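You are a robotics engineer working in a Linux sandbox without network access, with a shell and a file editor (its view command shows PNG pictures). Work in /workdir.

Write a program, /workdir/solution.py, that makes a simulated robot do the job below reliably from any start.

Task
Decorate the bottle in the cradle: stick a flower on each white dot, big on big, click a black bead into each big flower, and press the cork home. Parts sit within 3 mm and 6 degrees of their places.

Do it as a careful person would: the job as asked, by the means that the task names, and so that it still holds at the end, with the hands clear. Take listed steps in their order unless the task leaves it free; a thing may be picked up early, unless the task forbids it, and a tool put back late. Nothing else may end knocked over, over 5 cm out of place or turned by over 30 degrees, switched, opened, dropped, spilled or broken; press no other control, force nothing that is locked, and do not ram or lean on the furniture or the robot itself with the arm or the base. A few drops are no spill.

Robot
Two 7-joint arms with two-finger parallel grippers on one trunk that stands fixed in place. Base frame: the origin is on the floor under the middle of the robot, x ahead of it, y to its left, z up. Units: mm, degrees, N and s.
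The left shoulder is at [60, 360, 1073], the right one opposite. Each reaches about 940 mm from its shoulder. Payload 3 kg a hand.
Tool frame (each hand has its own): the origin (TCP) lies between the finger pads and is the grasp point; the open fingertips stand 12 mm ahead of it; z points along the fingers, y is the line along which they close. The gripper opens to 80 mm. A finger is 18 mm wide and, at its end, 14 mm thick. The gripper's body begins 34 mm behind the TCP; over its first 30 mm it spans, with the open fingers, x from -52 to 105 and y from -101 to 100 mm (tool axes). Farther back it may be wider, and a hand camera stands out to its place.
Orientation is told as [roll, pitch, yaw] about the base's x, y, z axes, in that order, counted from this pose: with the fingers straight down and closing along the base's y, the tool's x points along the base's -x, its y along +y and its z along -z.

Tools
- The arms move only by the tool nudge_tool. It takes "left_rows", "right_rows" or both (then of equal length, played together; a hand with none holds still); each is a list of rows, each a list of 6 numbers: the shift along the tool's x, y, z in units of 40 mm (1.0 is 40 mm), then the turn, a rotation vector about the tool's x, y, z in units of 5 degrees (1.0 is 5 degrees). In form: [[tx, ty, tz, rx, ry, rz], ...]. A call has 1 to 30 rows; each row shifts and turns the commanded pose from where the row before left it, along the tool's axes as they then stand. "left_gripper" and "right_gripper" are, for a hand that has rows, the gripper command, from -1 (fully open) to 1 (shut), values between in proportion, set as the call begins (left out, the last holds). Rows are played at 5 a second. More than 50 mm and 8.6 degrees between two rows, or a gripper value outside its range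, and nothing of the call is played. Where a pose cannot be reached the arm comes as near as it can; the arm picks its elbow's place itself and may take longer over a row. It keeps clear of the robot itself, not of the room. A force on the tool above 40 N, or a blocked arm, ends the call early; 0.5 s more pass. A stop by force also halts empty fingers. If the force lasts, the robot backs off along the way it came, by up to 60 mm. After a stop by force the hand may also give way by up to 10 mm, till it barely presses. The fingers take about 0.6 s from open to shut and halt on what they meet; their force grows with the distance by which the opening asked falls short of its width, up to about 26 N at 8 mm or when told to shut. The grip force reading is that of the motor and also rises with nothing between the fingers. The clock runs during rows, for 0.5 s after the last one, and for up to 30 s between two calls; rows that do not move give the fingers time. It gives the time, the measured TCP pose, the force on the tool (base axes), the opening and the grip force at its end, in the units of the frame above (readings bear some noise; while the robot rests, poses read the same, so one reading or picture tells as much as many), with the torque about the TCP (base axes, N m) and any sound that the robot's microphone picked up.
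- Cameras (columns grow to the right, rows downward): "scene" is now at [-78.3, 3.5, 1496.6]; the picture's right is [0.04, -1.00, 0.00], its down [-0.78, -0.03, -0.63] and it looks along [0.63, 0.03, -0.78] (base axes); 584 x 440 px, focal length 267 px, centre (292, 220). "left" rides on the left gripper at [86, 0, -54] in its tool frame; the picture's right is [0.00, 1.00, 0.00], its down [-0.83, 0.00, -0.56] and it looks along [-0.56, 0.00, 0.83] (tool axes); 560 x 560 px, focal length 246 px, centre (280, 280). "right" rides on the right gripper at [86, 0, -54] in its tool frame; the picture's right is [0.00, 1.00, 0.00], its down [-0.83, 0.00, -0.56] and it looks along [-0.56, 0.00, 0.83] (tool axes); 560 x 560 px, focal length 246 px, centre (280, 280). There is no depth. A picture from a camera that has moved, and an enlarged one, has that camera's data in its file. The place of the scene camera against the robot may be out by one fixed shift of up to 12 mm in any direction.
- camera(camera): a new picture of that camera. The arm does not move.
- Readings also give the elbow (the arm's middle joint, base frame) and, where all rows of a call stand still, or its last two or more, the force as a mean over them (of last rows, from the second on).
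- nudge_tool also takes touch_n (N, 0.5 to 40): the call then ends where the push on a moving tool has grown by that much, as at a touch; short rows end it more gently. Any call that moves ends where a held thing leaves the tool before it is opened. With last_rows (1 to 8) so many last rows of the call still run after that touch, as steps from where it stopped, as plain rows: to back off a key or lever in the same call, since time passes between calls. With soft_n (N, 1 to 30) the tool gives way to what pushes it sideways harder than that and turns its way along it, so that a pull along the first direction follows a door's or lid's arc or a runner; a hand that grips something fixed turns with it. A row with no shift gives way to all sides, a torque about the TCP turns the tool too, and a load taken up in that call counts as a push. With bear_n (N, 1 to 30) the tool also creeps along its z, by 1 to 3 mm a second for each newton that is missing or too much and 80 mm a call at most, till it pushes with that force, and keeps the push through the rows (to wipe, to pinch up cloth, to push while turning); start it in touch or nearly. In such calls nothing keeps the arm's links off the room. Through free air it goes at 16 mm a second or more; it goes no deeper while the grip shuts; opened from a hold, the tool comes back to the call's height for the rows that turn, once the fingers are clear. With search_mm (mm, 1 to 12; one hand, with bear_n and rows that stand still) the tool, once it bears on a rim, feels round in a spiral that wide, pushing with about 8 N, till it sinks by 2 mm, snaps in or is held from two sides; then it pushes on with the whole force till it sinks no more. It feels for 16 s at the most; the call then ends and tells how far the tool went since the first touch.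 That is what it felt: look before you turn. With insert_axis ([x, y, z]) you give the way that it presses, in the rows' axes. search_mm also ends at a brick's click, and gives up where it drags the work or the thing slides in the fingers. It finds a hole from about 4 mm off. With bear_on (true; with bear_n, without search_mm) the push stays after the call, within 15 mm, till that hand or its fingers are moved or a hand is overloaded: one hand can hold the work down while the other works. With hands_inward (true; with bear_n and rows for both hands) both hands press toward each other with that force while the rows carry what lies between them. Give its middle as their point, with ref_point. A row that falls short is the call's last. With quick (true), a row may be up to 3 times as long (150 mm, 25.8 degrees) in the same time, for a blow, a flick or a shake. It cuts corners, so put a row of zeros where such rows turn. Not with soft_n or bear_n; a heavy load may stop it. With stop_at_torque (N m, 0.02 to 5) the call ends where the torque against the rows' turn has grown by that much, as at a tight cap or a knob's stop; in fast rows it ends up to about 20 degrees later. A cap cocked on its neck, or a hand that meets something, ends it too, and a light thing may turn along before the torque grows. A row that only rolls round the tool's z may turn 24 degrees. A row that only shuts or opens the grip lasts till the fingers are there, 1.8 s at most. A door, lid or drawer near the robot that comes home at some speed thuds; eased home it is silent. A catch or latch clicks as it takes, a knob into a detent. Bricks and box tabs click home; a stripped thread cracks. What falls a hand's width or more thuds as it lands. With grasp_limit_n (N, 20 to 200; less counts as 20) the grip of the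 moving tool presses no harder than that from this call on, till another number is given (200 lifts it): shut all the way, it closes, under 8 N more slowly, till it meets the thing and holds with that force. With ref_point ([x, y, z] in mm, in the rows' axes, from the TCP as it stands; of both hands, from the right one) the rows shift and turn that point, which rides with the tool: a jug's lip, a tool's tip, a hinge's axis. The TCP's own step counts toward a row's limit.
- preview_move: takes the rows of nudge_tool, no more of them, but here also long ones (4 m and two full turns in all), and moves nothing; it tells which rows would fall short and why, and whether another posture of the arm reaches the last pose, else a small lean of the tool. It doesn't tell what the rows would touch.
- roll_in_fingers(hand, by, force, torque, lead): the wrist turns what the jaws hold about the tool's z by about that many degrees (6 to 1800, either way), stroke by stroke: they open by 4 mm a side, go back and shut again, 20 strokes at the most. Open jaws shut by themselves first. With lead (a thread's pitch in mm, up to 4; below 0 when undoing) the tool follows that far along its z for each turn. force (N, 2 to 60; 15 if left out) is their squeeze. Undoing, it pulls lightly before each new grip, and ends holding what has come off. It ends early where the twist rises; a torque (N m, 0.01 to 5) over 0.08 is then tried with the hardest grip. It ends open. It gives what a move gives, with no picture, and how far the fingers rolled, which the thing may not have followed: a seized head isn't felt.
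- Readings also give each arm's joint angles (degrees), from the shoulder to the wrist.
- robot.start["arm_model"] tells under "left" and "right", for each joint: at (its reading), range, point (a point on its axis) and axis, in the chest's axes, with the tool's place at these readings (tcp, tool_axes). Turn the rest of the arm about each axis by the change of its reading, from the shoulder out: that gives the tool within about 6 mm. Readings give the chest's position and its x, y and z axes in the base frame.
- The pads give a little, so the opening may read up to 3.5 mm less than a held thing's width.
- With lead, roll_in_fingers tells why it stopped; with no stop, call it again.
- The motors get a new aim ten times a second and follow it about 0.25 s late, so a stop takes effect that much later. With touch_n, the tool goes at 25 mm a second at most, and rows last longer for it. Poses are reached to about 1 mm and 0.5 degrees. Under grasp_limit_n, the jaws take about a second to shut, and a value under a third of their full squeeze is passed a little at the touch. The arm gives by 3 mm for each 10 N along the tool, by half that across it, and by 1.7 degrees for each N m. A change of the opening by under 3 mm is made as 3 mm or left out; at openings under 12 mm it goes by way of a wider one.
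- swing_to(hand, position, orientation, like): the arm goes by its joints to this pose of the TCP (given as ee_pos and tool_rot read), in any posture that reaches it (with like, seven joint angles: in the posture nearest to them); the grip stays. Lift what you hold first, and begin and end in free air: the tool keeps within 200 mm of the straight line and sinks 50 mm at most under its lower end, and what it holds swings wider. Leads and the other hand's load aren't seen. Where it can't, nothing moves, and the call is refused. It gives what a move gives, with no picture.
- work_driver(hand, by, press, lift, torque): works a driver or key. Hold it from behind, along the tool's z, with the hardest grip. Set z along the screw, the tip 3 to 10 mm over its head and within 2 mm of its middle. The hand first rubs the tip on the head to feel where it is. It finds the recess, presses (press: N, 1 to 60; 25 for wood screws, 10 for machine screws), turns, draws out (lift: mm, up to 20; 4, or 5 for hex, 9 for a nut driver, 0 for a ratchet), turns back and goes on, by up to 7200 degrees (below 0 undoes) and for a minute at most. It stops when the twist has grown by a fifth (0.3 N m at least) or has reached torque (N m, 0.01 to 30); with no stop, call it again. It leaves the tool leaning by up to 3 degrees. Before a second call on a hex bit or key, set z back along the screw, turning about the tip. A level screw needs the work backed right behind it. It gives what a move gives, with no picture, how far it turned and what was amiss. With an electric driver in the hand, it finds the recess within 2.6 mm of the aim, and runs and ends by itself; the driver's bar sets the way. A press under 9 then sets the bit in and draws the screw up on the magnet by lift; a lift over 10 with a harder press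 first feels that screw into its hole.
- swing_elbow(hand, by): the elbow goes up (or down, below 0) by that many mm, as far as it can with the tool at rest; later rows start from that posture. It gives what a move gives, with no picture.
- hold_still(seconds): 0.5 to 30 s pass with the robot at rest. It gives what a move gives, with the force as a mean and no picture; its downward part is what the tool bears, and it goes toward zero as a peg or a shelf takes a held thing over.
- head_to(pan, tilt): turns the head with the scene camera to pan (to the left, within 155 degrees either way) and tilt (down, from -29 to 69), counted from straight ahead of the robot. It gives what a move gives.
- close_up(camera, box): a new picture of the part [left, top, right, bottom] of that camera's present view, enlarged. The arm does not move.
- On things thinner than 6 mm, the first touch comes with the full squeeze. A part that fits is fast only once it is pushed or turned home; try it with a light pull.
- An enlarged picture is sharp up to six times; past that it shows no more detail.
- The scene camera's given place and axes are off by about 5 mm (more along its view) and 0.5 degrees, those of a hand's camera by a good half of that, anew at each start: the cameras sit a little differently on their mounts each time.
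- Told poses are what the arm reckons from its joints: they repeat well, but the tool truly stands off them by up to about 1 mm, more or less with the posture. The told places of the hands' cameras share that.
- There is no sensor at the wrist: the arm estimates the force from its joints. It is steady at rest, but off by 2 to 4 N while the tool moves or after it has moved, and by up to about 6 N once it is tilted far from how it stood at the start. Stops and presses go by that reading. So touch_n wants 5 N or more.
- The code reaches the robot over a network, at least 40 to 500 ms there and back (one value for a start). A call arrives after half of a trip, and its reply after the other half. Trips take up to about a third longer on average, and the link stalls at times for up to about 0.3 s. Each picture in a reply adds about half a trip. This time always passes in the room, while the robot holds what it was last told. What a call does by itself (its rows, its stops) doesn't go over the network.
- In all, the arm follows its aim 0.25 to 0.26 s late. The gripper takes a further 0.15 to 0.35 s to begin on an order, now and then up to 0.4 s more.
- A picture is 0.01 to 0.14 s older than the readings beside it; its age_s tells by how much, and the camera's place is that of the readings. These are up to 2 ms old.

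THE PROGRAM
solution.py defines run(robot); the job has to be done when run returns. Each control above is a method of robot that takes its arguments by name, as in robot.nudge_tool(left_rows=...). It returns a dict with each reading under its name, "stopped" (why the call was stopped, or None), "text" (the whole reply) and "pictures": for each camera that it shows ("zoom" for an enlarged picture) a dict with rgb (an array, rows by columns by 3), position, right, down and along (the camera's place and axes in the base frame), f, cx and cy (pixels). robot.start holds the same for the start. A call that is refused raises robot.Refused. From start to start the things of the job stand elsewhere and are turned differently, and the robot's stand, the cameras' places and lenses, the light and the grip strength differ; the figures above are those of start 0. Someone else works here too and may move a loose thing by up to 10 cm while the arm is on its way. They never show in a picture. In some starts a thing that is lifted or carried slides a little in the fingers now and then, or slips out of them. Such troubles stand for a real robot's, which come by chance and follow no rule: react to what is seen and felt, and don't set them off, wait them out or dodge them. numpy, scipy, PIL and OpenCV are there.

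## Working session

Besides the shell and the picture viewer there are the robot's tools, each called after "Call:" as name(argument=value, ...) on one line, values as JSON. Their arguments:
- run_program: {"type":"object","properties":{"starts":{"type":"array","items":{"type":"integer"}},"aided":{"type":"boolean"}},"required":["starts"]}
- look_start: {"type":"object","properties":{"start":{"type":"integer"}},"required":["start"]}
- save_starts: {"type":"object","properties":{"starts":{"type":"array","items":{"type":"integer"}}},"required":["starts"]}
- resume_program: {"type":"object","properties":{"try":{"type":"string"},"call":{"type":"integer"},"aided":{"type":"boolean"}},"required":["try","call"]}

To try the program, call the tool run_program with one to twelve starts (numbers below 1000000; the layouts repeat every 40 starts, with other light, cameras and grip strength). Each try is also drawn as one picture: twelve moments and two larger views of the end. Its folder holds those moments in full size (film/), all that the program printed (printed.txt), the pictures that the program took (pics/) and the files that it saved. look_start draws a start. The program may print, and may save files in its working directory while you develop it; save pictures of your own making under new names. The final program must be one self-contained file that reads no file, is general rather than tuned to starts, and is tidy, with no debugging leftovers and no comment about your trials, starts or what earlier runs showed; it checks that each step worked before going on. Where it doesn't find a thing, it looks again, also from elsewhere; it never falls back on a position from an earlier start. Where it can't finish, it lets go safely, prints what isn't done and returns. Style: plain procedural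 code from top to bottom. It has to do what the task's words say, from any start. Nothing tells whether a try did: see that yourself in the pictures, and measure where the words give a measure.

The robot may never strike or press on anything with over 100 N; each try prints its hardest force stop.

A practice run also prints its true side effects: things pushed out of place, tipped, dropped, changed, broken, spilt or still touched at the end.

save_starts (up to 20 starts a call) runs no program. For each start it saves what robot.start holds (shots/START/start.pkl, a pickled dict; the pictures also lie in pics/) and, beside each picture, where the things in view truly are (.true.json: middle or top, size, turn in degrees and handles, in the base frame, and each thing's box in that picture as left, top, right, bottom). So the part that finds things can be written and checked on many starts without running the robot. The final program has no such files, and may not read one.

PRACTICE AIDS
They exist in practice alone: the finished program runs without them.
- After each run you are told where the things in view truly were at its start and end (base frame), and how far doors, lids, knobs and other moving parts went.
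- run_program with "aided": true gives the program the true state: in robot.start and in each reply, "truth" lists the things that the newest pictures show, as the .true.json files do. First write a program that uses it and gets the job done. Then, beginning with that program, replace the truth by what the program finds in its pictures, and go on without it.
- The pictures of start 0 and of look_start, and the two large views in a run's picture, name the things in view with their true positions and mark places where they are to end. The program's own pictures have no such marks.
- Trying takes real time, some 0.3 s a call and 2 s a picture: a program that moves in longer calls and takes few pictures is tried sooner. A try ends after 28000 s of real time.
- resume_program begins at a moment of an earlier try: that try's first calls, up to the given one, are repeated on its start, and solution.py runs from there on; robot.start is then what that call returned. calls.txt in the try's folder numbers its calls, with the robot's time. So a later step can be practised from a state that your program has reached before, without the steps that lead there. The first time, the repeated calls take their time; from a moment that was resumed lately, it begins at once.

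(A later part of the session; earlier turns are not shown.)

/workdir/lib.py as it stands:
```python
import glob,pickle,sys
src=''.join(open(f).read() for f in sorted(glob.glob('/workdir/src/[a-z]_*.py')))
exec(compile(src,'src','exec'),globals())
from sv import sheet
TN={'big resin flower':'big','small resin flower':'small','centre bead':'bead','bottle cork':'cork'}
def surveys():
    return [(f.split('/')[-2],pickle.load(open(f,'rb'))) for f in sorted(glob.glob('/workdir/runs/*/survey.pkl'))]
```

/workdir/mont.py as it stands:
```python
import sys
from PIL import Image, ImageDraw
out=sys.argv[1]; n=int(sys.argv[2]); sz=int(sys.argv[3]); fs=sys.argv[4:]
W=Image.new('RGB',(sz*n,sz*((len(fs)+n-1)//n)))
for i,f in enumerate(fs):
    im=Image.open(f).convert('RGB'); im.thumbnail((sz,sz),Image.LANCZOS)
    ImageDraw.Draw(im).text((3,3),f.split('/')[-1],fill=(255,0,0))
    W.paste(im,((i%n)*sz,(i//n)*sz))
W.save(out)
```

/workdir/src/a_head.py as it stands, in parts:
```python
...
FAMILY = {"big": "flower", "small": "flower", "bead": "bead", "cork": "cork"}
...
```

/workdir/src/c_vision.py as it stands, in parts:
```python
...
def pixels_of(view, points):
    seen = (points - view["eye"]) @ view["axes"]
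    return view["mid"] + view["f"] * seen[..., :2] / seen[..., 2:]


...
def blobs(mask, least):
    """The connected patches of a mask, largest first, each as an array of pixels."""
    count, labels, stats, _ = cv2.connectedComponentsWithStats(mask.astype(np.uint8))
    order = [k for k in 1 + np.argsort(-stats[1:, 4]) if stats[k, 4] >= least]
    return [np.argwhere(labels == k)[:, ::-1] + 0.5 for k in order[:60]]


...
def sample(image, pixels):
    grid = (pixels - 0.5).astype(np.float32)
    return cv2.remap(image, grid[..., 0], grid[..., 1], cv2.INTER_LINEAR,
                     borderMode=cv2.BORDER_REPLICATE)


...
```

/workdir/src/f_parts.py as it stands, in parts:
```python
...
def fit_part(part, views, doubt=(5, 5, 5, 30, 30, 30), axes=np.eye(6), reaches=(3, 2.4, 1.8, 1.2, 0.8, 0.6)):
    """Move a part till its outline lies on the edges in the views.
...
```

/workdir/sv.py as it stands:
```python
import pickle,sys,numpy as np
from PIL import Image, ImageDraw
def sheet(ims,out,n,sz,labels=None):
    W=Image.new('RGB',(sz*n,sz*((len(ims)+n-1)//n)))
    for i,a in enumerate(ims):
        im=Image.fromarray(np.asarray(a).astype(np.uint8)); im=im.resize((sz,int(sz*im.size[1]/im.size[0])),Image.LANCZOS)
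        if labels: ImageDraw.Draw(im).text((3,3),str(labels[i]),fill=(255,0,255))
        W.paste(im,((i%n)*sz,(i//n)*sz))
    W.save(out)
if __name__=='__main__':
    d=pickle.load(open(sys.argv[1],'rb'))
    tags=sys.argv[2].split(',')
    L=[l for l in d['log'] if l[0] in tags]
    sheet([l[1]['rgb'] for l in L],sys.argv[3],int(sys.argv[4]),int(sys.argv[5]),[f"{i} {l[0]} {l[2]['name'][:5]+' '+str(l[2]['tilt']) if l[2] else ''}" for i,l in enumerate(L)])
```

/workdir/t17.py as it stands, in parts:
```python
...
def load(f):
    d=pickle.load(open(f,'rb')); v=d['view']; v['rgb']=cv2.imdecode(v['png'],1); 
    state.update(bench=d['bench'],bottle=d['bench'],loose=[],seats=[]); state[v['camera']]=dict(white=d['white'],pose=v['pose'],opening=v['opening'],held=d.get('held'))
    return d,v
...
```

```bash
cd /workdir; cat > t19.py <<'E'
import sys,glob,pickle,numpy as np
from scipy.spatial.transform import Rotation as R
D=np.array([(-14.3,-21.6),(31.8,-7.5),(-0.3,23.3),(66.6,-25.7),(46.6,27.3),(79.1,8.4)])
for run in sys.argv[1:]:
    print(run)
    first=True
    for f in sorted(glob.glob(f'runs/{run}/d_*.pkl')):
        d=pickle.load(open(f,'rb'))
        T=d['truth']
        b=[t for t in T if 'stem-painted' in t['name']]
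        if not b: continue
        if first: print(b[0]); first=False; c0=np.array(b[0]['centre']); 
        A=R.from_euler('z',b[0]['yaw']-90,degrees=True).as_matrix(); c=np.array(b[0]['centre'])
        row=['      .    ']*6
        for t in T:
            if 'resin' in t['name']:
                p=(np.array(t['centre'])-c)@A
                k=np.linalg.norm(D-p[:2],axis=1).argmin()
                e=p[:2]-D[k]
                if np.linalg.norm(e)<8 and p[2]<30: row[k]='%5.1f,%5.1f'%tuple(e)
        if 'held' not in f: print(f.split('/')[-1][2:-4].ljust(12),((c-c0)@A).round(1),b[0]['yaw'],'|'.join(row))
E
python3 t19.py 021_start3 021_start0
```

```text
021_start3
{'name': 'stem-painted bottle', 'centre': [666.0, -30.0, 791.0], 'size': [103.0, 44.0, 205.0], 'yaw': 45.0, 'tilt': 90, 'foot_top_z': [769.0, 813.0]}
023_contact  [0. 0. 0.] 45.0       .    |  0.0, -0.3|      .    |      .    |      .    |      .    
025_check    [0.7 0.7 0. ] 45.0       .    |  0.0, -0.3|      .    |      .    |      .    |      .    
031_contact  [0.7 0.7 0. ] 45.0       .    |  0.0, -0.3| -0.4,  0.0|      .    |      .    |      .    
032_contact  [0.7 0.7 0. ] 45.0       .    |  0.0, -0.3| -0.4, -1.4|      .    |      .    |      .    
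034_check    [-0.   1.4  0. ] 45.0       .    |  0.0, -0.3|  1.0, -1.4|      .    |      .    |      .    
040_contact  [-0.   1.4  0. ] 45.0   0.2,  0.4|  0.0, -0.3|  1.0, -1.4|      .    |      .    |      .    
042_check    [0.7 2.1 0. ] 45.0  -0.5, -0.3| -0.7, -1.0|  0.3, -2.1|      .    |      .    |      .    
048_contact  [0.7 2.1 0. ] 45.0  -0.5, -0.3| -0.7, -1.0|  0.3, -2.1|      .    |  0.1, -0.4|      .    
049_contact  [0.7 2.1 0. ] 45.0  -0.5, -0.3| -0.7, -1.0|  0.3, -2.1|      .    | -0.6, -1.1|      .    
051_check    [0.7 2.1 0. ] 45.0  -0.5, -0.3|  0.0, -0.3|  0.3, -2.1|      .    |  0.1, -3.3|      .    
057_contact  [0.7 2.1 0. ] 45.0  -0.5, -0.3|  0.0, -0.3|  0.3, -2.1| -0.1,  0.2|  0.1, -3.3|      .    
058_contact  [0.7 2.1 0. ] 45.0  -0.5, -0.3|  0.0, -0.3|  0.3, -2.1|  1.3, -1.2|  0.1, -3.3|      .    
060_check    [0.7 2.1 0. ] 45.0  -0.5, -0.3|  0.0, -0.3|  0.3, -2.1| -0.1, -2.6|  0.1, -3.3|      .    
066_contact  [0.7 2.1 0. ] 45.0  -0.5, -0.3|  0.0, -0.3|  0.3, -2.1| -0.1, -2.6|  0.1, -3.3| -0.6,  0.8
067_contact  [0.7 2.1 0. ] 45.0  -0.5, -0.3|  0.0, -0.3|  0.3, -2.1| -0.1, -2.6|  0.1, -3.3|  0.1, -1.3
069_check    [0.7 2.1 0. ] 45.0  -0.5, -0.3|  0.0, -0.3|  1.0, -1.4| -0.1, -2.6|  0.8, -2.6|  0.8, -0.6
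073_check    [0.7 2.1 0. ] 45.0  -0.5, -0.3|  0.0, -0.3|  1.0, -1.4| -0.1, -2.6|  0.8, -2.6|  0.8, -0.6
080_beadin   [0.7 2.1 0. ] 45.0  -0.5, -0.3|  0.0, -0.3|  1.0, -1.4| -0.1, -2.6|  0.8, -2.6|  0.8, -0.6
081_check    [1.4 2.8 0. ] 45.0   0.2, -1.0| -0.7, -1.0|  0.3, -2.1| -0.8, -3.3|  0.1, -3.3|  0.1, -1.3
087_beadin   [1.4 2.8 0. ] 45.0   0.2, -1.0| -0.7, -1.0|  0.3, -2.1| -0.8, -3.3|  0.1, -3.3|  0.1, -1.3
088_check    [1.4 2.8 0. ] 45.0   0.2, -1.0| -0.7, -1.0|  0.3, -2.1| -0.8, -3.3|  0.1, -3.3|  0.1, -1.3
094_beadin   [1.4 2.8 0. ] 45.0  -0.5, -1.7| -0.7, -1.0|  0.3, -2.1| -0.8, -3.3|  0.1, -3.3|  0.1, -1.3
095_check    [1.4 2.8 0. ] 45.0  -0.5, -1.7|  0.0, -0.3|  0.3, -2.1| -0.8, -3.3|  0.1, -3.3|  0.1, -1.3
104_check    [6.4 2.1 0. ] 45.0  -0.5, -0.3|  0.0, -0.3|  0.3, -0.7| -2.3, -1.9|  0.8, -2.6|  0.1,  0.1
021_start0
{'name': 'stem-painted bottle', 'centre': [560.0, 76.0, 791.0], 'size': [103.0, 44.0, 205.0], 'yaw': 45.0, 'tilt': 90, 'foot_top_z': [769.0, 813.0]}
022_contact  [0. 0. 0.] 45.0       .    |  0.7,  0.4|      .    |      .    |      .    |      .    
023_contact  [0. 0. 0.] 45.0       .    | -1.4, -0.3|      .    |      .    |      .    |      .    
025_check    [0. 0. 0.] 45.0       .    | -1.4, -0.3|      .    |      .    |      .    |      .    
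031_contact  [0. 0. 0.] 45.0       .    | -1.4, -0.3| -0.4, -1.4|      .    |      .    |      .    
033_check    [0. 0. 0.] 45.0       .    | -1.4, -0.3|  0.3, -0.7|      .    |      .    |      .    
039_contact  [0. 0. 0.] 45.0   0.2,  0.4| -1.4, -0.3|  0.3, -0.7|      .    |      .    |      .    
040_contact  [0. 0. 0.] 45.0  -1.3, -2.4| -1.4, -0.3|  0.3, -0.7|      .    |      .    |      .    
042_check    [0. 0. 0.] 45.0  -1.3, -1.0| -1.4, -0.3|  0.3, -0.7|      .    |      .    |      .    
048_contact  [0. 0. 0.] 45.0  -1.3, -1.0| -1.4, -0.3|  0.3, -0.7|      .    |  0.8,  0.3|      .    
050_check    [0.7 0.7 0. ] 45.0  -2.0, -1.7| -1.4, -0.3| -0.4, -1.4|      .    | -0.6, -1.1|      .    
056_contact  [0.7 0.7 0. ] 45.0  -2.0, -1.7| -1.4, -0.3| -0.4, -1.4|  0.6, -0.5| -0.6, -1.1|      .    
057_contact  [0.7 0.7 0. ] 45.0  -2.0, -1.7| -1.4, -0.3| -0.4, -1.4|  0.6, -1.9| -0.6, -1.1|      .    
059_check    [0.7 0.7 0. ] 45.0  -2.0, -1.7| -1.4, -0.3|  0.3, -0.7|      .    |  0.1, -0.4|      .    
064_check    [0.7 0.7 0. ] 45.0  -2.0, -1.7| -1.4, -0.3|  0.3, -0.7|      .    |  0.1, -0.4|      .    
071_contact  [0.7 0.7 0. ] 45.0  -2.0, -1.7| -1.4, -0.3|  0.3, -0.7| -0.8, -0.5|  0.1, -0.4|      .    
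073_check    [0.7 0.7 0. ] 45.0  -0.5, -1.7| -0.7, -1.0|  0.3, -0.7| -1.5, -1.2|  0.1, -0.4|      .    
094_contact  [0.7 0.7 0. ] 45.0  -0.5, -1.7| -0.7, -1.0|  0.3, -0.7| -1.5, -1.2|  0.1, -0.4|  0.1, -1.3
096_check    [1.4 0.  0. ] 45.0  -1.3, -1.0| -1.4, -0.3| -0.4,  0.0| -2.3, -0.5| -0.6,  0.3| -0.6, -0.6
102_beadin   [1.4 0.  0. ] 45.0  -1.3, -1.0| -1.4, -0.3| -0.4,  0.0| -2.3, -0.5| -0.6,  0.3| -0.6, -0.6
103_check    [2.1 0.7 0. ] 45.0  -2.0, -1.7| -1.4, -0.3| -1.1, -0.7| -3.0, -1.2| -1.3, -0.4| -1.3, -1.3
109_beadin   [2.1 0.7 0. ] 45.0  -2.0, -1.7| -2.1, -1.0| -1.1, -0.7| -3.0, -1.2| -1.3, -0.4| -1.3, -1.3
110_check    [2.1 0.7 0. ] 45.0  -2.0, -1.7| -2.1, -1.0| -1.1, -0.7| -3.0, -1.2| -1.3, -0.4| -0.6, -0.6
119_beadin   [1.4 0.  0. ] 45.0  -1.3, -1.0| -0.7, -1.0|  0.3, -0.7| -1.5, -1.2|  0.1, -0.4| -0.6, -0.6
120_check    [2.1 0.7 0. ] 45.0  -2.0, -1.7| -2.1, -1.0| -0.4, -1.4| -3.0, -1.2| -0.6, -1.1| -1.3, -1.3
129_check    [7.1 0.  0. ] 45.0  -2.0, -1.7| -1.4, -0.3| -1.1, -0.7| -3.7, -0.5| -2.8, -1.8| -0.6, -0.6
```

```bash
cd /workdir; cat t17.py | head -40; grep -n " seat" runs/021_start3/printed.txt | sed -n 1,60p
```

```text
from lib import *
import os
def load(f):
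    d=pickle.load(open(f,'rb')); v=d['view']; v['rgb']=cv2.imdecode(v['png'],1); 
    state.update(bench=d['bench'],bottle=d['bench'],loose=[],seats=[]); state[v['camera']]=dict(white=d['white'],pose=v['pose'],opening=v['opening'],held=d.get('held'))
    return d,v
def tr(d,kind,c):
    T=[t for t in d['truth'] if FAMILY.get(TN.get(t['name']))==FAMILY[kind]]
    return min(T,key=lambda t:np.linalg.norm(np.array(t['centre'])-c)) if T else None
if __name__=='__main__':
  ims=[]
  for f in sorted(glob.glob('runs/*/d_*held.pkl')):
    d,v=load(f); h=d['held']
    if h['kind']!=sys.argv[1]: continue
    p=in_room(h,v['pose']); t=tr(d,h['kind'],p['centre'])
    pointing = unit(h["axes"][:, 2] * [1, 0, 1]); sq=Rotation.align_vectors([pointing], [h["axes"][:, 2]])[0].as_matrix() @ h["axes"]
    p=in_room(dict(h,axes=sq),v['pose'])
    im=v['rgb'].copy()
    rings={'bead':[(3.4,6),(5.8,3.5),(5.8,-3.3)],'cork':[(13.8,9.5),(15.9,7.5),(15.9,-8.5),(8.5,-25.5)]}[h['kind']]
    for q in pixels_of(v,revolved(rings,40)@p['axes'].T+p['centre']): cv2.circle(im,tuple(int(a) for a in q),1,(255,0,0),-1)
    im=(255*(im/255.)**0.6).astype(np.uint8)
    ims.append(im[130:430,130:430] if h['kind']=='bead' else cv2.resize(im,(300,300)))
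    print(f[5:],((p['centre']-p['axes'][:,2]*{'bead':2,'cork':8}[h['kind']]-t['centre'])@axes_of(v['pose'])).round(1),t['tilt'])
  while len(ims)%5: ims.append(0*ims[0])
  cv2.imwrite('/tmp/m.png',np.vstack([np.hstack(ims[i:i+5]) for i in range(0,len(ims),5)])[...,::-1])
25:   seat p25 big [33 -8 26] tilt 0 m 0.74 err [0.  0.1 0.1] tt 0 off [-0.   0.7  4.4]
45:   seat p34 big [33 -7 26] tilt 0 m 0.82 err [-0.1 -0.1  0.1] tt 0 off [-0.3  1.   4.4]
46:   seat p34 big [ 1 23 26] tilt 1 m 0.86 err [-0.6  0.4  0.1] tt 0 off [-0.2 -0.4  4.4]
66:   seat p42 big [33 -7 26] tilt 0 m 0.79 err [ 0.5 -0.1  0. ] tt 0 off [-0.   0.8  4.4]
67:   seat p42 big [ 1 23 26] tilt 1 m 0.84 err [-0.   0.5  0.1] tt 0 off [ 0.1 -0.6  4.4]
68:   seat p42 big [-13 -21  26] tilt 0 m 0.84 err [-0.4 -0.4  0.1] tt 0 off [-0.2  0.1  4.4]
89:   seat p51 big [33 -7 26] tilt 0 m 0.77 err [0.  0.1 0. ] tt 0 off [-0.1  0.8  4.4]
90:   seat p51 big [ 2 23 26] tilt 1 m 0.83 err [0.5 0.7 0. ] tt 0 off [ 0.1 -0.6  4.4]
91:   seat p51 big [-13 -20  26] tilt 0 m 0.85 err [ 0.2 -0.3  0.1] tt 0 off [-0.3  0.1  4.4]
92:   seat p51 small [49 26 26] tilt 0 m 0.59 err [0.9 0.2 0.1] tt 0 off [ 0.6 -1.9  4.5]
112:   seat p60 big [33 -6 26] tilt 1 m 0.83 err [0.  0.3 0. ] tt 0 off [-0.3  1.   4.4]
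113:   seat p60 big [ 1 23 26] tilt 1 m 0.86 err [0.3 0.8 0. ] tt 0 off [-0.2 -0.4  4.4]
114:   seat p60 big [-13 -21  26] tilt 0 m 0.88 err [ 0.1 -0.3  0.1] tt 0 off [-0.5  0.3  4.4]
115:   seat p60 small [49 26 26] tilt 0 m 0.70 err [0.8 0.4 0.1] tt 0 off [ 0.3 -1.7  4.5]
116:   seat p60 small [ 67 -27  26] tilt 0 m 0.60 err [0.3 0.6 0.1] tt 0 off [-0.4 -1.2  4.5]
137:   seat p69 big [33 -6 26] tilt 1 m 0.82 err [0.1 0.3 0. ] tt 0 off [-0.3  1.   4.4]
138:   seat p69 big [ 1 24 26] tilt 1 m 0.85 err [-0.6  0.8  0. ] tt 0 off [-0.1 -0.4  4.4]
139:   seat p69 big [-13 -20  26] tilt 0 m 0.86 err [ 0.1 -0.3  0. ] tt 0 off [-0.4  0.3  4.4]
140:   seat p69 small [49 26 26] tilt 0 m 0.72 err [-0.1  0.5  0.1] tt 0 off [ 0.3 -1.7  4.5]
141:   seat p69 small [ 67 -27  26] tilt 0 m 0.58 err [0.4 0.8 0.1] tt 0 off [-0.4 -1.1  4.5]
142:   seat p69 small [81  9 26] tilt 1 m 0.68 err [0.4 1.2 0.1] tt 0 off [0.4 1.4 4.5]
150:   seat p73 big [33 -6 26] tilt 1 m 0.78 err [-0.4 -0.6  0.2] tt 0 off [-0.3  0.7  4.4]
151:   seat p73 big [ 1 24 26] tilt 1 m 0.90 err [-0.9 -0.1  0.2] tt 0 off [-0.2 -0.8  4.4]
152:   seat p73 big [-14 -20  26] tilt 0 m 0.81 err [-0.2 -0.9  0.2] tt 0 off [-0.4  0.   4.4]
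153:   seat p73 small [49 26 26] tilt 0 m 0.65 err [-0.5 -0.7  0.3] tt 0 off [ 0.4 -2.   4.5]
154:   seat p73 small [ 67 -27  26] tilt 0 m 0.48 err [-0.3 -0.1  0.3] tt 0 off [-0.5 -1.5  4.4]
155:   seat p73 small [81  9 26] tilt 1 m 0.60 err [-0.3  0.1  0.3] tt 0 off [0.3 1.1 4.5]
174:   seat p81 big [34 -6 26] tilt 1 m 0.78 err [ 0.6 -0.6  0.2] tt 0 off [-0.2  1.2  4.4]
175:   seat p81 big [ 2 24 26] tilt 1 m 0.75 err [ 0.  -0.2  0.1] tt 0 off [-0.1 -0.3  4.3]
176:   seat p81 big [-13 -20  26] tilt 0 m 0.86 err [-0.2  0.   0.2] tt 0 off [-0.3  0.5  4.4]
177:   seat p81 small [49 27 26] tilt 0 m 0.61 err [ 0.5 -0.6  0.3] tt 0 off [ 0.5 -1.4  4.5]
178:   seat p81 small [ 68 -26  26] tilt 1 m 0.53 err [ 0.7 -0.2  0.2] tt 0 off [-0.3 -0.9  4.4]
179:   seat p81 small [81 10 26] tilt 1 m 0.56 err [0.7 0.1 0.3] tt 0 off [0.4 1.6 4.4]
180:   seat p81 bead [ 2 24 36] tilt 0 m 0.77 err [ 0.1 -0.1 -0.4] tt 0 off [-0.  -0.3  4.7]
202:   seat p88 big [33 -6 26] tilt 1 m 0.78 err [ 0.2 -0.5  0.2] tt 0 off [-0.4  0.7  4.3]
203:   seat p88 big [ 2 24 26] tilt 1 m 0.89 err [-0.4 -0.1  0.1] tt 0 off [-0.2 -0.8  4.3]
204:   seat p88 big [-13 -20  26] tilt 0 m 0.83 err [-0.6  0.1  0.2] tt 0 off [-0.4  0.1  4.3]
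205:   seat p88 small [49 26 26] tilt 0 m 0.69 err [-0.  -0.6  0.3] tt 0 off [ 0.3 -2.1  4.5]
206:   seat p88 small [ 67 -26  26] tilt 1 m 0.50 err [0.3 0.1 0.2] tt 0 off [-0.7 -1.4  4.4]
207:   seat p88 small [81 10 26] tilt 1 m 0.61 err [0.4 0.2 0.2] tt 0 off [0.3 1.1 4.4]
208:   seat p88 bead [ 2 24 36] tilt 0 m 0.85 err [-0.4 -0.1 -0.4] tt 0 off [-0.2 -0.8  4.7]
209:   seat p88 bead [33 -6 36] tilt 0 m 0.76 err [ 0.2 -0.7 -0.4] tt 0 off [-0.2  0.7  4.7]
228:   seat p95 big [34 -6 26] tilt 1 m 0.83 err [-0.3 -0.1 -0. ] tt 0 off [-0.3  1.   4.3]
229:   seat p95 big [ 2 24 26] tilt 1 m 0.86 err [-0.   0.5 -0.1] tt 0 off [-0.2 -0.4  4.3]
230:   seat p95 big [-13 -21  26] tilt 0 m 0.76 err [-0.   0.2 -0. ] tt 0 off [-1.  -0.3  4.3]
231:   seat p95 small [49 26 26] tilt 0 m 0.71 err [0.4 0.2 0.1] tt 0 off [ 0.2 -1.7  4.5]
232:   seat p95 small [ 68 -26  26] tilt 1 m 0.56 err [1.2 0.4 0.1] tt 0 off [-0.4 -1.1  4.4]
233:   seat p95 small [82 10 26] tilt 1 m 0.67 err [1.1 0.8 0.1] tt 0 off [0.4 1.3 4.4]
234:   seat p95 bead [ 2 24 36] tilt 1 m 0.85 err [-0.1  0.6 -0.6] tt 0 off [-0.3 -0.4  4.7]
235:   seat p95 bead [34 -6 36] tilt 0 m 0.81 err [-0.3 -0.3 -0.6] tt 0 off [-0.2  0.9  4.7]
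236:   seat p95 bead [-13 -21  36] tilt 0 m 0.72 err [-0.2  0.2 -0.6] tt 0 off [-1.1 -0.4  4.7]
261:   seat p104 big [38 -6 26] tilt 1 m 0.75 err [-0.3 -0.2  0.1] tt 0 off [0.2 0.7 4.3]
262:   seat p104 big [ 7 24 26] tilt 0 m 0.86 err [-0.9 -0.7  0.1] tt 0 off [ 0.4 -0.8  4.3]
263:   seat p104 big [ -8 -21  26] tilt 1 m 0.67 err [-0.7 -0.7  0.1] tt 0 off [-0.3 -0.4  4.3]
264:   seat p104 small [54 26 26] tilt 0 m 0.65 err [-0.5 -0.2  0.3] tt 0 off [ 0.8 -2.   4.4]
265:   seat p104 small [ 71 -26  26] tilt 1 m 0.42 err [ 0.1 -0.5  0.2] tt 0 off [-1.4 -1.1  4.4]
266:   seat p104 small [86 10 26] tilt 1 m 0.59 err [-0.2 -0.4  0.2] tt 0 off [0.7 1.1 4.4]
267:   seat p104 bead [ 7 24 36] tilt 1 m 0.85 err [-0.9 -0.7 -0.5] tt 0 off [ 0.3 -0.7  4.7]
268:   seat p104 bead [38 -6 36] tilt 1 m 0.69 err [-0.2 -0.4 -0.5] tt 0 off [0.4 0.7 4.7]
269:   seat p104 bead [ -9 -21  36] tilt 0 m 0.71 err [-1.  -0.8 -0.5] tt 0 off [-0.4 -0.6  4.7]
```

```bash
cd /workdir; for r in 0 3 4 24; do echo == $r; grep "SEAT small\|SEAT big\|   dot\|released\|mount" runs/021_start$r/printed.txt | cut -c1-200; done
```

```text
== 0
left mount [ 0.97  2.19  6.51  0.18  0.07  0.02  0.29  0.11 -0.17] res 0.09 n 24 True bench [560.2  76.2 790.6] yaw -44.88 misfit 0.55
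right mount [-1.27 -2.12  1.35  0.4  -0.11 -0.22 -0.97  0.35  1.39] res 0.15 n 24 True bench [560.   76.2 789.7] yaw -44.91 misfit 1.17
SEAT big [32. -8. 22.] try 0 t 62
   dot [0.7 0.8 0. ] 10.8 1.0
  released p24 big [32 -8 27] tilt 1 m 0.81 err [ 1.  -0.6 -1.8] tt 0 miss [-0.8 -0.1  0. ]
SEAT big [-0. 23. 22.] try 0 t 143
   dot [-0.  -0.7  0. ] 10.6 1.0
  released p32 big [ 0 22 26] tilt 0 m 0.82 err [ 0.5 -1.4  0.1] tt 0 miss [-0.4 -0.5 -0. ]
SEAT big [-13. -22.  22.] try 0 t 219
   dot [-0.   0.9  0. ] 11.0 1.0
  released p41 big [-15 -23  27] tilt 1 m 0.82 err [ 1.7  0.7 -1.8] tt 0 miss [-1.5 -0.1  0.1]
SEAT small [47. 27. 22.] try 0 t 310
   dot [-0.2 -0.4  0. ] 6.3 1.0
  released p49 small [47 26 27] tilt 0 m 0.88 err [-0.7 -0.3  0.1] tt 0 miss [-0.3 -0.4 -0. ]
SEAT small [ 68. -26.  22.] try 0 t 390
   dot [-0.8  0.6  0. ] 6.4 1.0
  released p58 small [ 68 -26  27] tilt 1 m 0.90 err [ 0.4  0.9 -0.8] tt 0 miss [ 0.1 -0.4  0. ]
SEAT small [ 69. -25.  22.] try 1 t 474
SEAT small [ 69. -26.  22.] try 2 t 521
   dot [-1.6  0.9  0. ] 6.1 1.0
  released p72 small [ 67 -26  26] tilt 0 m 0.86 err [ 0.3 -1.1  0.1] tt 0 miss [-0.1 -0.1 -0. ]
SEAT small [81.  8. 22.] try 0 t 597
   dot [-0.2 -0.2  0. ] 6.1 1.0
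  released p95 small [81  8 26] tilt 0 m 0.84 err [ 1.  -0.5  0.1] tt 0 miss [ 0.2 -0.3 -0. ]
== 3
left mount [-0.65  1.17  3.99  0.22  0.2   0.03  0.08 -0.48  0.05] res 0.13 n 23 True bench [665.7 -30.  790.8] yaw -44.67 misfit 0.70
right mount [-2.94  3.01  2.7  -0.   -0.22  0.28  0.05  0.7   1.02] res 0.11 n 24 True bench [665.9 -29.  790.6] yaw -44.40 misfit 0.78
SEAT big [33. -9. 22.] try 0 t 52
   dot [0.3 0.1 0. ] 10.6 1.0
  released p24 big [33 -8 26] tilt 0 m 0.78 err [ 0.6 -0.2  0.1] tt 0 miss [ 0.4 -0.1 -0. ]
SEAT big [ 1. 23. 22.] try 0 t 123
   dot [-0.1  0.4  0. ] 10.2 1.0
  released p33 big [ 2 23 26] tilt 1 m 0.80 err [0.9 0.2 0.1] tt 0 miss [ 0.4 -0.4 -0.1]
SEAT big [-13. -22.  22.] try 0 t 193
   dot [0.2 0.6 0. ] 10.8 1.0
  released p41 big [-13 -21  26] tilt 0 m 0.84 err [ 0.8 -0.2  0.1] tt 0 miss [ 0.3 -0.6 -0. ]
SEAT small [48. 27. 22.] try 0 t 268
   dot [ 0.1 -0.4  0. ] 5.8 1.0
  released p50 small [48 26 26] tilt 0 m 0.84 err [0.5 0.  0.1] tt 0 miss [-0.8 -0.2 -0. ]
SEAT small [ 68. -26.  22.] try 0 t 339
   dot [-0.  -0.2  0. ] 6.3 1.0
  released p59 small [ 68 -26  26] tilt 0 m 0.88 err [0.2 0.1 0.1] tt 0 miss [-0.2 -0.1 -0. ]
SEAT small [81.  8. 22.] try 0 t 404
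   dot [0.6 0.8 0. ] 6.1 1.0
  released p68 small [81  9 26] tilt 0 m 0.84 err [1.3 1.  0.1] tt 0 miss [ 0.6 -0.2 -0. ]
== 4
left mount [-0.13  0.66  1.48  0.04  0.08 -0.05 -0.02  0.27  0.02] res 0.08 n 21 True bench [630.3   5.5 790.8] yaw -44.88 misfit 0.70
right mount [-4.45 -1.14 -0.16  0.32  0.19 -0.05 -0.83 -0.17  1.46] res 0.12 n 24 True bench [630.4   5.8 790.6] yaw -44.80 misfit 0.83
SEAT big [32. -8. 22.] try 0 t 51
   dot [ 0.5 -0.2  0. ] 10.6 1.0
  released p23 big [34 -7 26] tilt 1 m 0.80 err [1.1 0.1 0.1] tt 0 miss [ 1.1 -0.  -0.1]
SEAT big [ 1. 23. 22.] try 0 t 113
   dot [0.1 0.1 0. ] 10.2 1.0
  released p31 big [ 1 24 26] tilt 1 m 0.80 err [-0.  -0.1  0.1] tt 0 miss [ 1.   0.2 -0.1]
SEAT big [-14. -21.  22.] try 0 t 173
   dot [ 0.3 -0.1  0. ] 10.5 1.0
  released p39 big [-14 -21  26] tilt 2 m 0.78 err [-0.4  0.4  0. ] tt 0 miss [-0.1  0.7 -0.1]
SEAT small [47. 27. 22.] try 0 t 246
   dot [ 0.3 -0.6  0. ] 5.7 1.0
  released p48 small [47 27 26] tilt 0 m 0.85 err [0.  0.5 0.1] tt 0 miss [-0.5  0.  -0. ]
SEAT small [ 67. -25.  22.] try 0 t 306
   dot [ 0.6 -1.1  0. ] 6.3 1.0
  released p56 small [ 68 -25  26] tilt 0 m 0.86 err [-0.1  0.6  0.1] tt 0 miss [ 0.1  0.6 -0. ]
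SEAT small [79.  9. 22.] try 0 t 373
   dot [0.3 0.  0. ] 6.1 1.0
  released p67 small [80  9 26] tilt 0 m 0.74 err [-0.4 -0.3  0.2] tt 0 miss [ 0.2 -0.3 -0. ]
== 24
left mount [ 0.73  1.85 -6.12 -0.03 -0.15  0.05  0.25 -0.3  -0.18] res 0.08 n 24 True bench [700.  207.8 790.8] yaw -89.74 misfit 0.58
right mount [-1.47 -1.41  4.44 -0.06  0.2  -0.17  0.38  0.66  1.06] res 0.14 n 24 True bench [700.2 209.2 790.2] yaw -89.42 misfit 1.00
SEAT big [34. -8. 22.] try 0 t 56
   dot [0.8 1.5 0. ] 10.7 1.0
  released p23 big [32 -7 26] tilt 2 m 0.82 err [1.3 0.2 0.2] tt 0 miss [ 0.5  0.7 -0.1]
SEAT big [ 1. 23. 22.] try 0 t 128
   dot [0.1 0.8 0. ] 10.0 0.87
  released p32 big [ 0 24 26] tilt 0 m 0.87 err [ 1.8 -0.5 -0.7] tt 0 miss [ 0.3 -0.1 -0. ]
SEAT big [-13. -20.  22.] try 0 t 219
   dot [0.1 1.1 0. ] 10.8 0.98
  released p40 big [-14 -19  26] tilt 1 m 0.84 err [ 1.5 -0.1  0.2] tt 0 miss [ 0.7  0.4 -0. ]
SEAT small [48. 28. 22.] try 0 t 300
   dot [-0.2  0.6  0. ] 5.9 1.0
  released p48 small [48 28 26] tilt 0 m 0.79 err [ 0.6 -1.1  0.3] tt 0 miss [ 0.1 -0.2 -0. ]
SEAT small [ 68. -24.  22.] try 0 t 364
   dot [0.1 1.3 0. ] 5.8 1.0
  released p56 small [ 68 -25  26] tilt 0 m 0.83 err [-0.5 -0.9  0.3] tt 0 miss [-0.5 -0.4 -0. ]
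SEAT small [81. 10. 22.] try 0 t 424
SEAT small [83.  9. 22.] try 1 t 494
   dot [0.8 3.3 0. ] 6.1 1.0
  released p70 small [79 11 26] tilt 0 m 0.83 err [1.1 0.5 0.3] tt 0 miss [ 0.3  0.1 -0. ]
```

```bash
cd /workdir; ls runs/021_start3 | grep -v "^d_"; ls runs/021_start3/film start0/* | head -40; tail -c 2500 runs/021_start3/printed.txt
```

```text
calls.txt
film
film.png
pics
printed.txt
solution.py
runs/021_start3/film:
00_0s.png
01_22s.png
02_67s.png
03_90s.png
04_129s.png
05_162s.png
06_226s.png
07_282s.png
08_388s.png
09_480s.png
10_624s.png
11_679s.png

start0/pics:
000_left.json
000_left.png
000_right.json
000_right.png
000_scene.json
000_scene.png
t 90
  plan left [510 133 787   0   0 -45] op 37 cost 2.0 c [0. 0. 2.]
  hover p98 cork [-226    7   -6] tilt 90 m 0.82 err [0.3 0.2 0. ] tt 90
   at grip [ 0.3 -0.1 -0.1 -0.3  0.3 -0. ]
  held p99 cork [-142    1    7] tilt 91 m 0.76 err [-0.2  0.1  0.6] tt 90 c [ 0.2 -0.2  1.8] d [-0.1 -0.2 -0.1] dang 0.4
   brace [ 760. -123.  790.   -0.   15.  -45.]
  held p101 cork [-143    1    7] tilt 91 m 0.79 err [-0.1 -0.6  0.4] tt 90 c [ 0.2 -0.2  1.8] d [ 0. -0.  0.] dang 0.0
   in False [-6.5 -0.4  0.5] [-2.9  0.4 -0.7]
   TRUE cork [-8.4  0.1  0.2] tilt 90 yaw -131.0
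     push 0.0 [583.3  53.3 793.2] [ 0.5 -0.6 -1.9] False
     push 2.9 [585.6  51.5 792.9] [ 0.4 -0.1 -2.3] False
     push 5.4 [587.2  49.6 793.2] [-1.4  1.7 -3.1] False
     push 6.2 [588.3  49.5 792.7] [-3.7  6.2 -2. ] False
     push 9.2 [590.7  47.7 792.5] [-5.   8.5  0. ] False
     push 10.7 [592.3  47.2 792.6] [-9.  10.3  2. ] False
   SOUND heard: snap snap
     push 13.7 [594.2  44.9 793.1] [-12.2  11.4   2.2] True
     push 0.0 [595.7  44.  792.9] [-14.3  13.1   2.1] True
     push -0.1 [595.4  43.8 792.9] [-2.6  4.5 -1.2] True
   TRUE cork [7.1 1.4 0.2] tilt 90 yaw -135.0
   TRUE bottle [111.1   1.5   0.2] tilt 90 yaw 45.0
  check p104 [5.4 2.2 0. ] yaw -0.1 misfit 0.44
   TRUE bottle [1.2 0.1 0.2] tilt 90 yaw 45.0
   seat p104 big [38 -6 26] tilt 1 m 0.75 err [-0.3 -0.2  0.1] tt 0 off [0.2 0.7 4.3]
   seat p104 big [ 7 24 26] tilt 0 m 0.86 err [-0.9 -0.7  0.1] tt 0 off [ 0.4 -0.8  4.3]
   seat p104 big [ -8 -21  26] tilt 1 m 0.67 err [-0.7 -0.7  0.1] tt 0 off [-0.3 -0.4  4.3]
   seat p104 small [54 26 26] tilt 0 m 0.65 err [-0.5 -0.2  0.3] tt 0 off [ 0.8 -2.   4.4]
   seat p104 small [ 71 -26  26] tilt 1 m 0.42 err [ 0.1 -0.5  0.2] tt 0 off [-1.4 -1.1  4.4]
   seat p104 small [86 10 26] tilt 1 m 0.59 err [-0.2 -0.4  0.2] tt 0 off [0.7 1.1 4.4]
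   seat p104 bead [ 7 24 36] tilt 1 m 0.85 err [-0.9 -0.7 -0.5] tt 0 off [ 0.3 -0.7  4.7]
   seat p104 bead [38 -6 36] tilt 1 m 0.69 err [-0.2 -0.4 -0.5] tt 0 off [0.4 0.7 4.7]
   seat p104 bead [ -9 -21  36] tilt 0 m 0.71 err [-1.  -0.8 -0.5] tt 0 off [-0.4 -0.6  4.7]
   seat p104 cork [-105    2    0] tilt 90 m 0.76 err [ 0.1 -1.2 -0.2] tt 90 off [-8.1 -0.4 -0. ]
HOME 1111111111 tries [1, 1, 1, 1, 1, 1, 2, 1, 1, 1] ['bead:the bead is no longer where it was']
FINAL bi 0.6 z26 t0, bi 0.3 z26 t0, bi 0.7 z26 t0, sm 2.9 z26 t0, sm 2.7 z26 t0, sm 0.1 z26 t0, be 0.7 z34 t0, be 0.3 z34 t0, be 0.6 z34 t0, cork [-104.7   -0.     0. ] t90 y180
real 744
```

View /workdir/runs/021_start3/film.png

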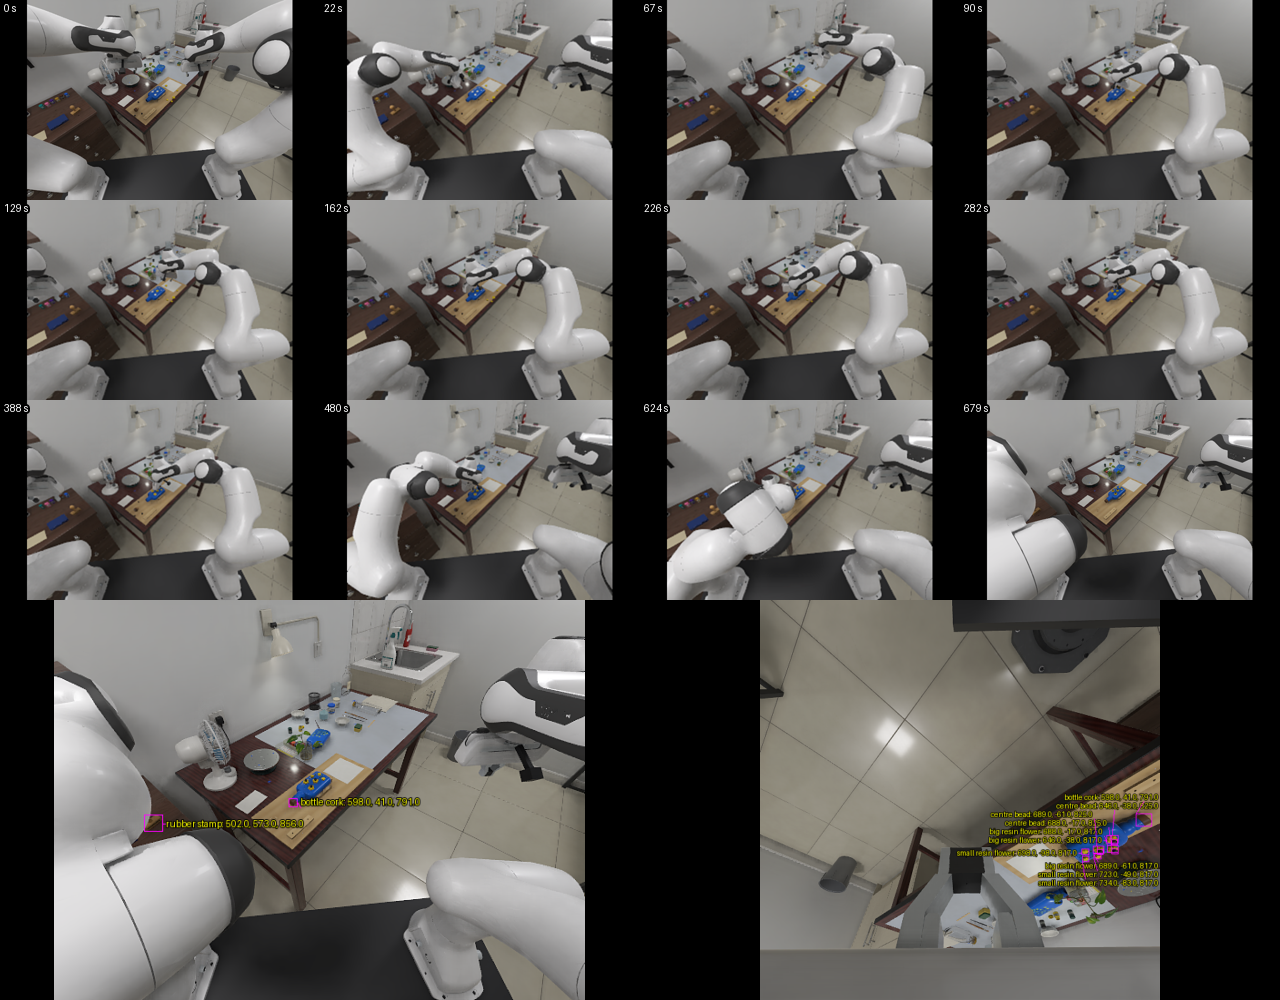

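```bash
cd /workdir; cat pk.py; python3 pk.py 021_start3 47 48 50 51 56 58 59 60
```

```text
import sys,glob,subprocess
# pk.py run n1 n2 ... -> montage of the program's nth pictures
run=sys.argv[1]; fs=sorted(glob.glob(f'runs/{run}/pics/*.png'),key=lambda f:int(f.split('/')[-1].split('_')[0]))
fs=[f for f in fs if not f.split('/')[-1].startswith('000')]
ns=[int(a) for a in sys.argv[2:]]
subprocess.run(['python3','mont.py','/tmp/m.png',str(min(len(ns),4)),'380']+[fs[n-1] for n in ns])
```

View /tmp/m.png

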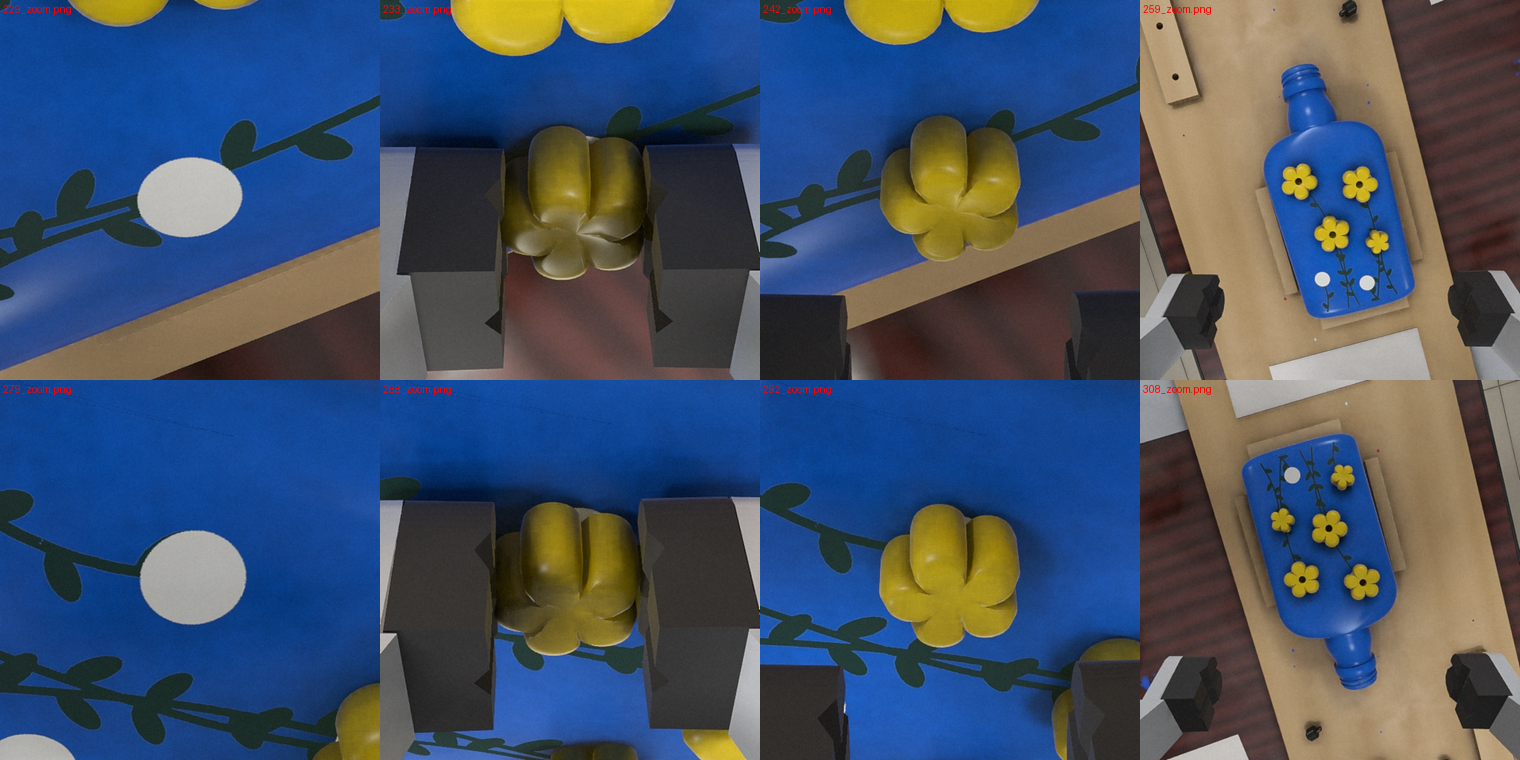

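```bash
cd /workdir; cat lib.py; cat > t20.py <<'E'
from t17 import *
import sys
S=4
U,V=np.meshgrid(np.arange(-40,100,1/S),np.arange(-38,38,1/S))
def surf(v): return 22*(1-np.abs(v/50)**3.5)**(1/3.5)+0.4
def plan(v,b):
    P=np.dstack([U,V,surf(V)])@b['axes'].T+b['centre']
    px=pixels_of(v,P)
    return np.dstack([sample(c,px) for c in v['rgb'].astype(np.float32).transpose(2,0,1)])
for run in sys.argv[1:]:
    print(run); ref=None
    for f in sorted(glob.glob(f'runs/{run}/d_*check.pkl')):
        d,v=load(f); b=d['bottle']; im=plan(v,b)
        r,g,bl=im.transpose(2,0,1)
        paint=np.clip((g+3)/(bl+3),0.3,1.1).astype(np.float32)
        bad=cv2.dilate((r>0.6*bl+12).astype(np.uint8)&(r>40),np.ones((17,17)))
        paint=cv2.GaussianBlur(paint,(0,0),2); paint[bad>0]=np.median(paint)
        if ref is None:
            ref=paint; refbad=bad
            w=(r>0.72*bl)&(bl>0.8*r)&(r>80)
            dots=[np.array([-40,-38])+(s.mean(0)-0.5)/S for s in blobs(w,500)]
            print(' dots',np.round(dots,1).tolist())
        W=np.eye(2,3,dtype=np.float32)
        try: cc,W=cv2.findTransformECC(ref,paint,W,cv2.MOTION_EUCLIDEAN,(3,100,1e-5),(1-bad).astype(np.uint8),5)
        except Exception as e: print('fail'); continue
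        row=[]
        for dot in dots:
            q=(W@np.r_[(dot-[-40,-38])*S,1])/S+[-40,-38]
            cell='     .     '
            for s in d['seats']:
                if s['part'] and FAMILY[s['kind']]=='flower':
                    if np.linalg.norm(((s['centre']-b['centre'])@b['axes'])[:2]-q)<6:
                        p=fit_part(s['part'],[v],(3,3,0.1,.5,.5,5))
                        cell='%5.1f,%5.1f'%tuple(((p['centre']-b['centre'])@b['axes'])[:2]-q)
            row.append(cell)
        print(f[-13:-10],v['camera'][0],'cc %.2f'%cc,((W@[70*S,38*S,1])/S-[70,38]).round(1),'|'.join(row))
E
python3 t20.py 021_start3 021_start0 021_start4 021_start24
```

```text
import glob,pickle,sys
src=''.join(open(f).read() for f in sorted(glob.glob('/workdir/src/[a-z]_*.py')))
exec(compile(src,'src','exec'),globals())
from sv import sheet
TN={'big resin flower':'big','small resin flower':'small','centre bead':'bead','bottle cork':'cork'}
def surveys():
    return [(f.split('/')[-2],pickle.load(open(f,'rb'))) for f in sorted(glob.glob('/workdir/runs/*/survey.pkl'))]
021_start3
 dots [[0.3, 22.9], [-13.8, -22.1], [79.6, 8.0], [47.4, 26.9], [67.4, -26.2]]
025 r cc 1.00 [0. 0.]      .     |     .     |     .     |     .     |     .     
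034 r cc 0.98 [-0.1  0.1]   0.4, -1.1|     .     |     .     |     .     |     .     
042 r cc 0.99 [-0. -0.]   0.6, -1.2|  0.1, -0.1|     .     |     .     |     .     
051 r cc 0.99 [-0.1 -0. ]   0.7, -1.2|  0.1, -0.1|     .     |  0.8, -2.7|     .     
060 r cc 0.97 [-0.1  0.2]   0.5, -1.2| -0.1, -0.2|     .     |  0.6, -2.7| -0.5, -2.2
069 r cc 0.98 [-0.1  0.2]   0.5, -1.1| -0.1, -0.1|  0.7, -0.2|  0.6, -2.6| -0.5, -2.1
073 l cc 0.98 [-0.3 -0. ]   0.7, -1.3|  0.1, -0.1|  0.8, -0.3|  0.8, -2.8| -0.4, -2.3
081 l cc 0.92 [-0.2  0.2]   0.7, -1.1|  0.1,  0.1|  0.9, -0.0|  0.9, -2.4| -0.3, -2.0
088 l cc 0.86 [-0.3 -0. ]   0.7, -1.3|  0.1, -0.0|  0.8, -0.3|  0.8, -2.8| -0.6, -2.1
095 r cc 0.83 [-0.2  0.2]   0.6, -1.1| -0.5, -0.6|  0.8, -0.3|  0.6, -2.7| -0.4, -2.1
104 l cc 0.82 [ 0.1 -0. ]   0.8, -1.2| -0.2, -0.5|  0.9, -0.3|  1.0, -2.8| -1.8, -1.9
021_start0
 dots [[-13.6, -22.1], [0.3, 23.3], [80.2, 8.8], [47.8, 27.5], [68.2, -25.8]]
025 r cc 1.00 [-0. -0.]      .     |     .     |     .     |     .     |     .     
033 l cc 0.99 [-0.7 -0.4]      .     |  0.4, -0.6|     .     |     .     |     .     
042 r cc 0.99 [ 0.  -0.1]  -1.3, -1.2|  0.1, -0.5|     .     |     .     |     .     
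050 l cc 0.98 [-0.8 -0.4]  -0.9, -1.0|  0.5, -0.6|     .     | -0.0, -0.3|     .     
059 r cc 0.98 [-0.9 -0.3]  -1.5, -1.2| -0.1, -0.6|     .     | -0.5, -0.2|  0.6,  0.4
064 r cc 0.98 [-1.  -0.2]  -1.6, -1.3| -0.1, -0.5|     .     | -0.5, -0.1|     .     
073 l cc 0.98 [-0.8 -0.4]  -0.8, -0.9|  0.5, -0.5|     .     |  0.1, -0.2| -1.3, -0.6
096 l cc 0.99 [-0.7 -0.4]  -0.9, -0.9|  0.5, -0.5|  0.3, -0.4|  0.1, -0.3| -1.4, -0.6
103 l cc 0.95 [-0.8 -0.2]  -0.8, -0.9|  0.6, -0.5|  0.3, -0.3|  0.1, -0.2| -1.4, -0.6
110 l cc 0.97 [-0.8 -0.5]  -0.9, -1.0|  0.5, -0.6|  0.2, -0.5|  0.1, -0.5| -1.4, -0.7
120 l cc 0.87 [-0.8 -0.4]  -0.9, -1.0|  0.5, -0.7|  0.2, -0.5|  0.1, -0.7| -1.4, -0.8
129 l cc 0.85 [-0.6 -0.3]  -1.0, -0.9|  0.4, -0.6|  0.2, -0.5| -1.7, -1.5| -2.7, -0.3
021_start4
 dots [[-13.8, -22.0], [0.2, 23.0], [79.4, 8.3], [47.3, 27.1], [67.3, -25.9]]
024 r cc 1.00 [-0. -0.]      .     |     .     |     .     |     .     |     .     
032 r cc 0.97 [ 0. -0.]      .     |  0.7,  0.1|     .     |     .     |     .     
040 r cc 0.97 [-0.1 -0. ]  -0.4,  0.7|  0.7,  0.0|     .     |     .     |     .     
049 r cc 0.97 [-0.1  0. ]  -0.4,  0.7|  0.8,  0.1|     .     |  0.6, -2.7|     .     
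057 r cc 0.97 [-0. -0.]  -0.4,  0.7|  0.7,  0.1|     .     |  0.6, -2.6|  0.8, -0.9
068 l cc 0.98 [-0.2 -0.2]  -0.1,  0.8|  1.0, -0.0|  0.6,  0.4|  0.9, -2.9|  1.1, -0.9
075 l cc 0.93 [-0.2  0. ]  -0.1,  0.9| -0.4,  0.4|  0.7,  0.5|  0.8, -2.5|  1.2, -0.8
082 r cc 0.90 [-0.  -0.1]  -0.2,  0.7| -0.5, -0.5|  0.8,  0.4|  1.1, -3.4|  1.4, -1.3
089 l cc 0.86 [-0.2 -0.2]  -0.9, -0.0| -0.5, -0.9|  0.6,  0.3|  1.0, -3.7|  0.9, -1.1
098 l cc 0.86 [ 0.2 -0.3]  -0.8, -0.0| -1.1, -0.5|  0.7,  0.3|  0.1, -3.7|  0.2, -1.0
021_start24
 dots [[0.3, 23.0], [-13.7, -22.0], [79.5, 8.1], [47.4, 27.0], [67.4, -26.1]]
024 l cc 1.00 [-0. -0.]      .     |     .     |     .     |     .     |     .     
033 l cc 0.98 [-0.2  0.1]   0.1, -0.9|     .     |     .     |     .     |     .     
041 l cc 0.99 [-0.  0.]   0.3, -1.0| -0.3, -0.1|     .     |     .     |     .     
049 l cc 0.99 [ 0.1 -0.1]   0.2, -0.9| -0.4, -0.1|     .     | -0.5, -1.0|     .     
057 l cc 0.99 [-0.  -0.1]   0.2, -1.0| -0.5, -0.2|     .     | -0.5, -1.3|  0.2, -0.4
061 r cc 0.92 [-0.5  0.3]  -0.7, -0.8| -1.2, -0.5|     .     | -1.0, -1.0|  0.0, -0.4
071 l cc 0.98 [-0.2  0.1]   0.1, -1.0| -0.5, -0.1|  0.3,  0.0| -0.8, -1.2| -0.0, -0.1
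081 l cc 0.93 [-0.1  0.1]  -0.4, -0.6| -0.6, -0.2|  0.4,  0.1| -0.8, -1.2| -0.0, -0.2
091 r cc 0.97 [ 0.5 -0.2]  -0.7, -0.5| -0.9, -0.5|  0.6, -0.0| -0.5, -2.0|  0.2, -0.6
098 l cc 0.85 [-0.1 -0.2]  -0.2, -0.6| -0.4, -0.1|  0.5, -0.1| -0.3, -2.7|  0.1, -0.5
107 l cc 0.85 [ 0.4 -0.1]  -0.2, -0.6| -0.3, -0.2|  0.5, -0.1| -1.3, -2.4| -1.1,  0.0
```

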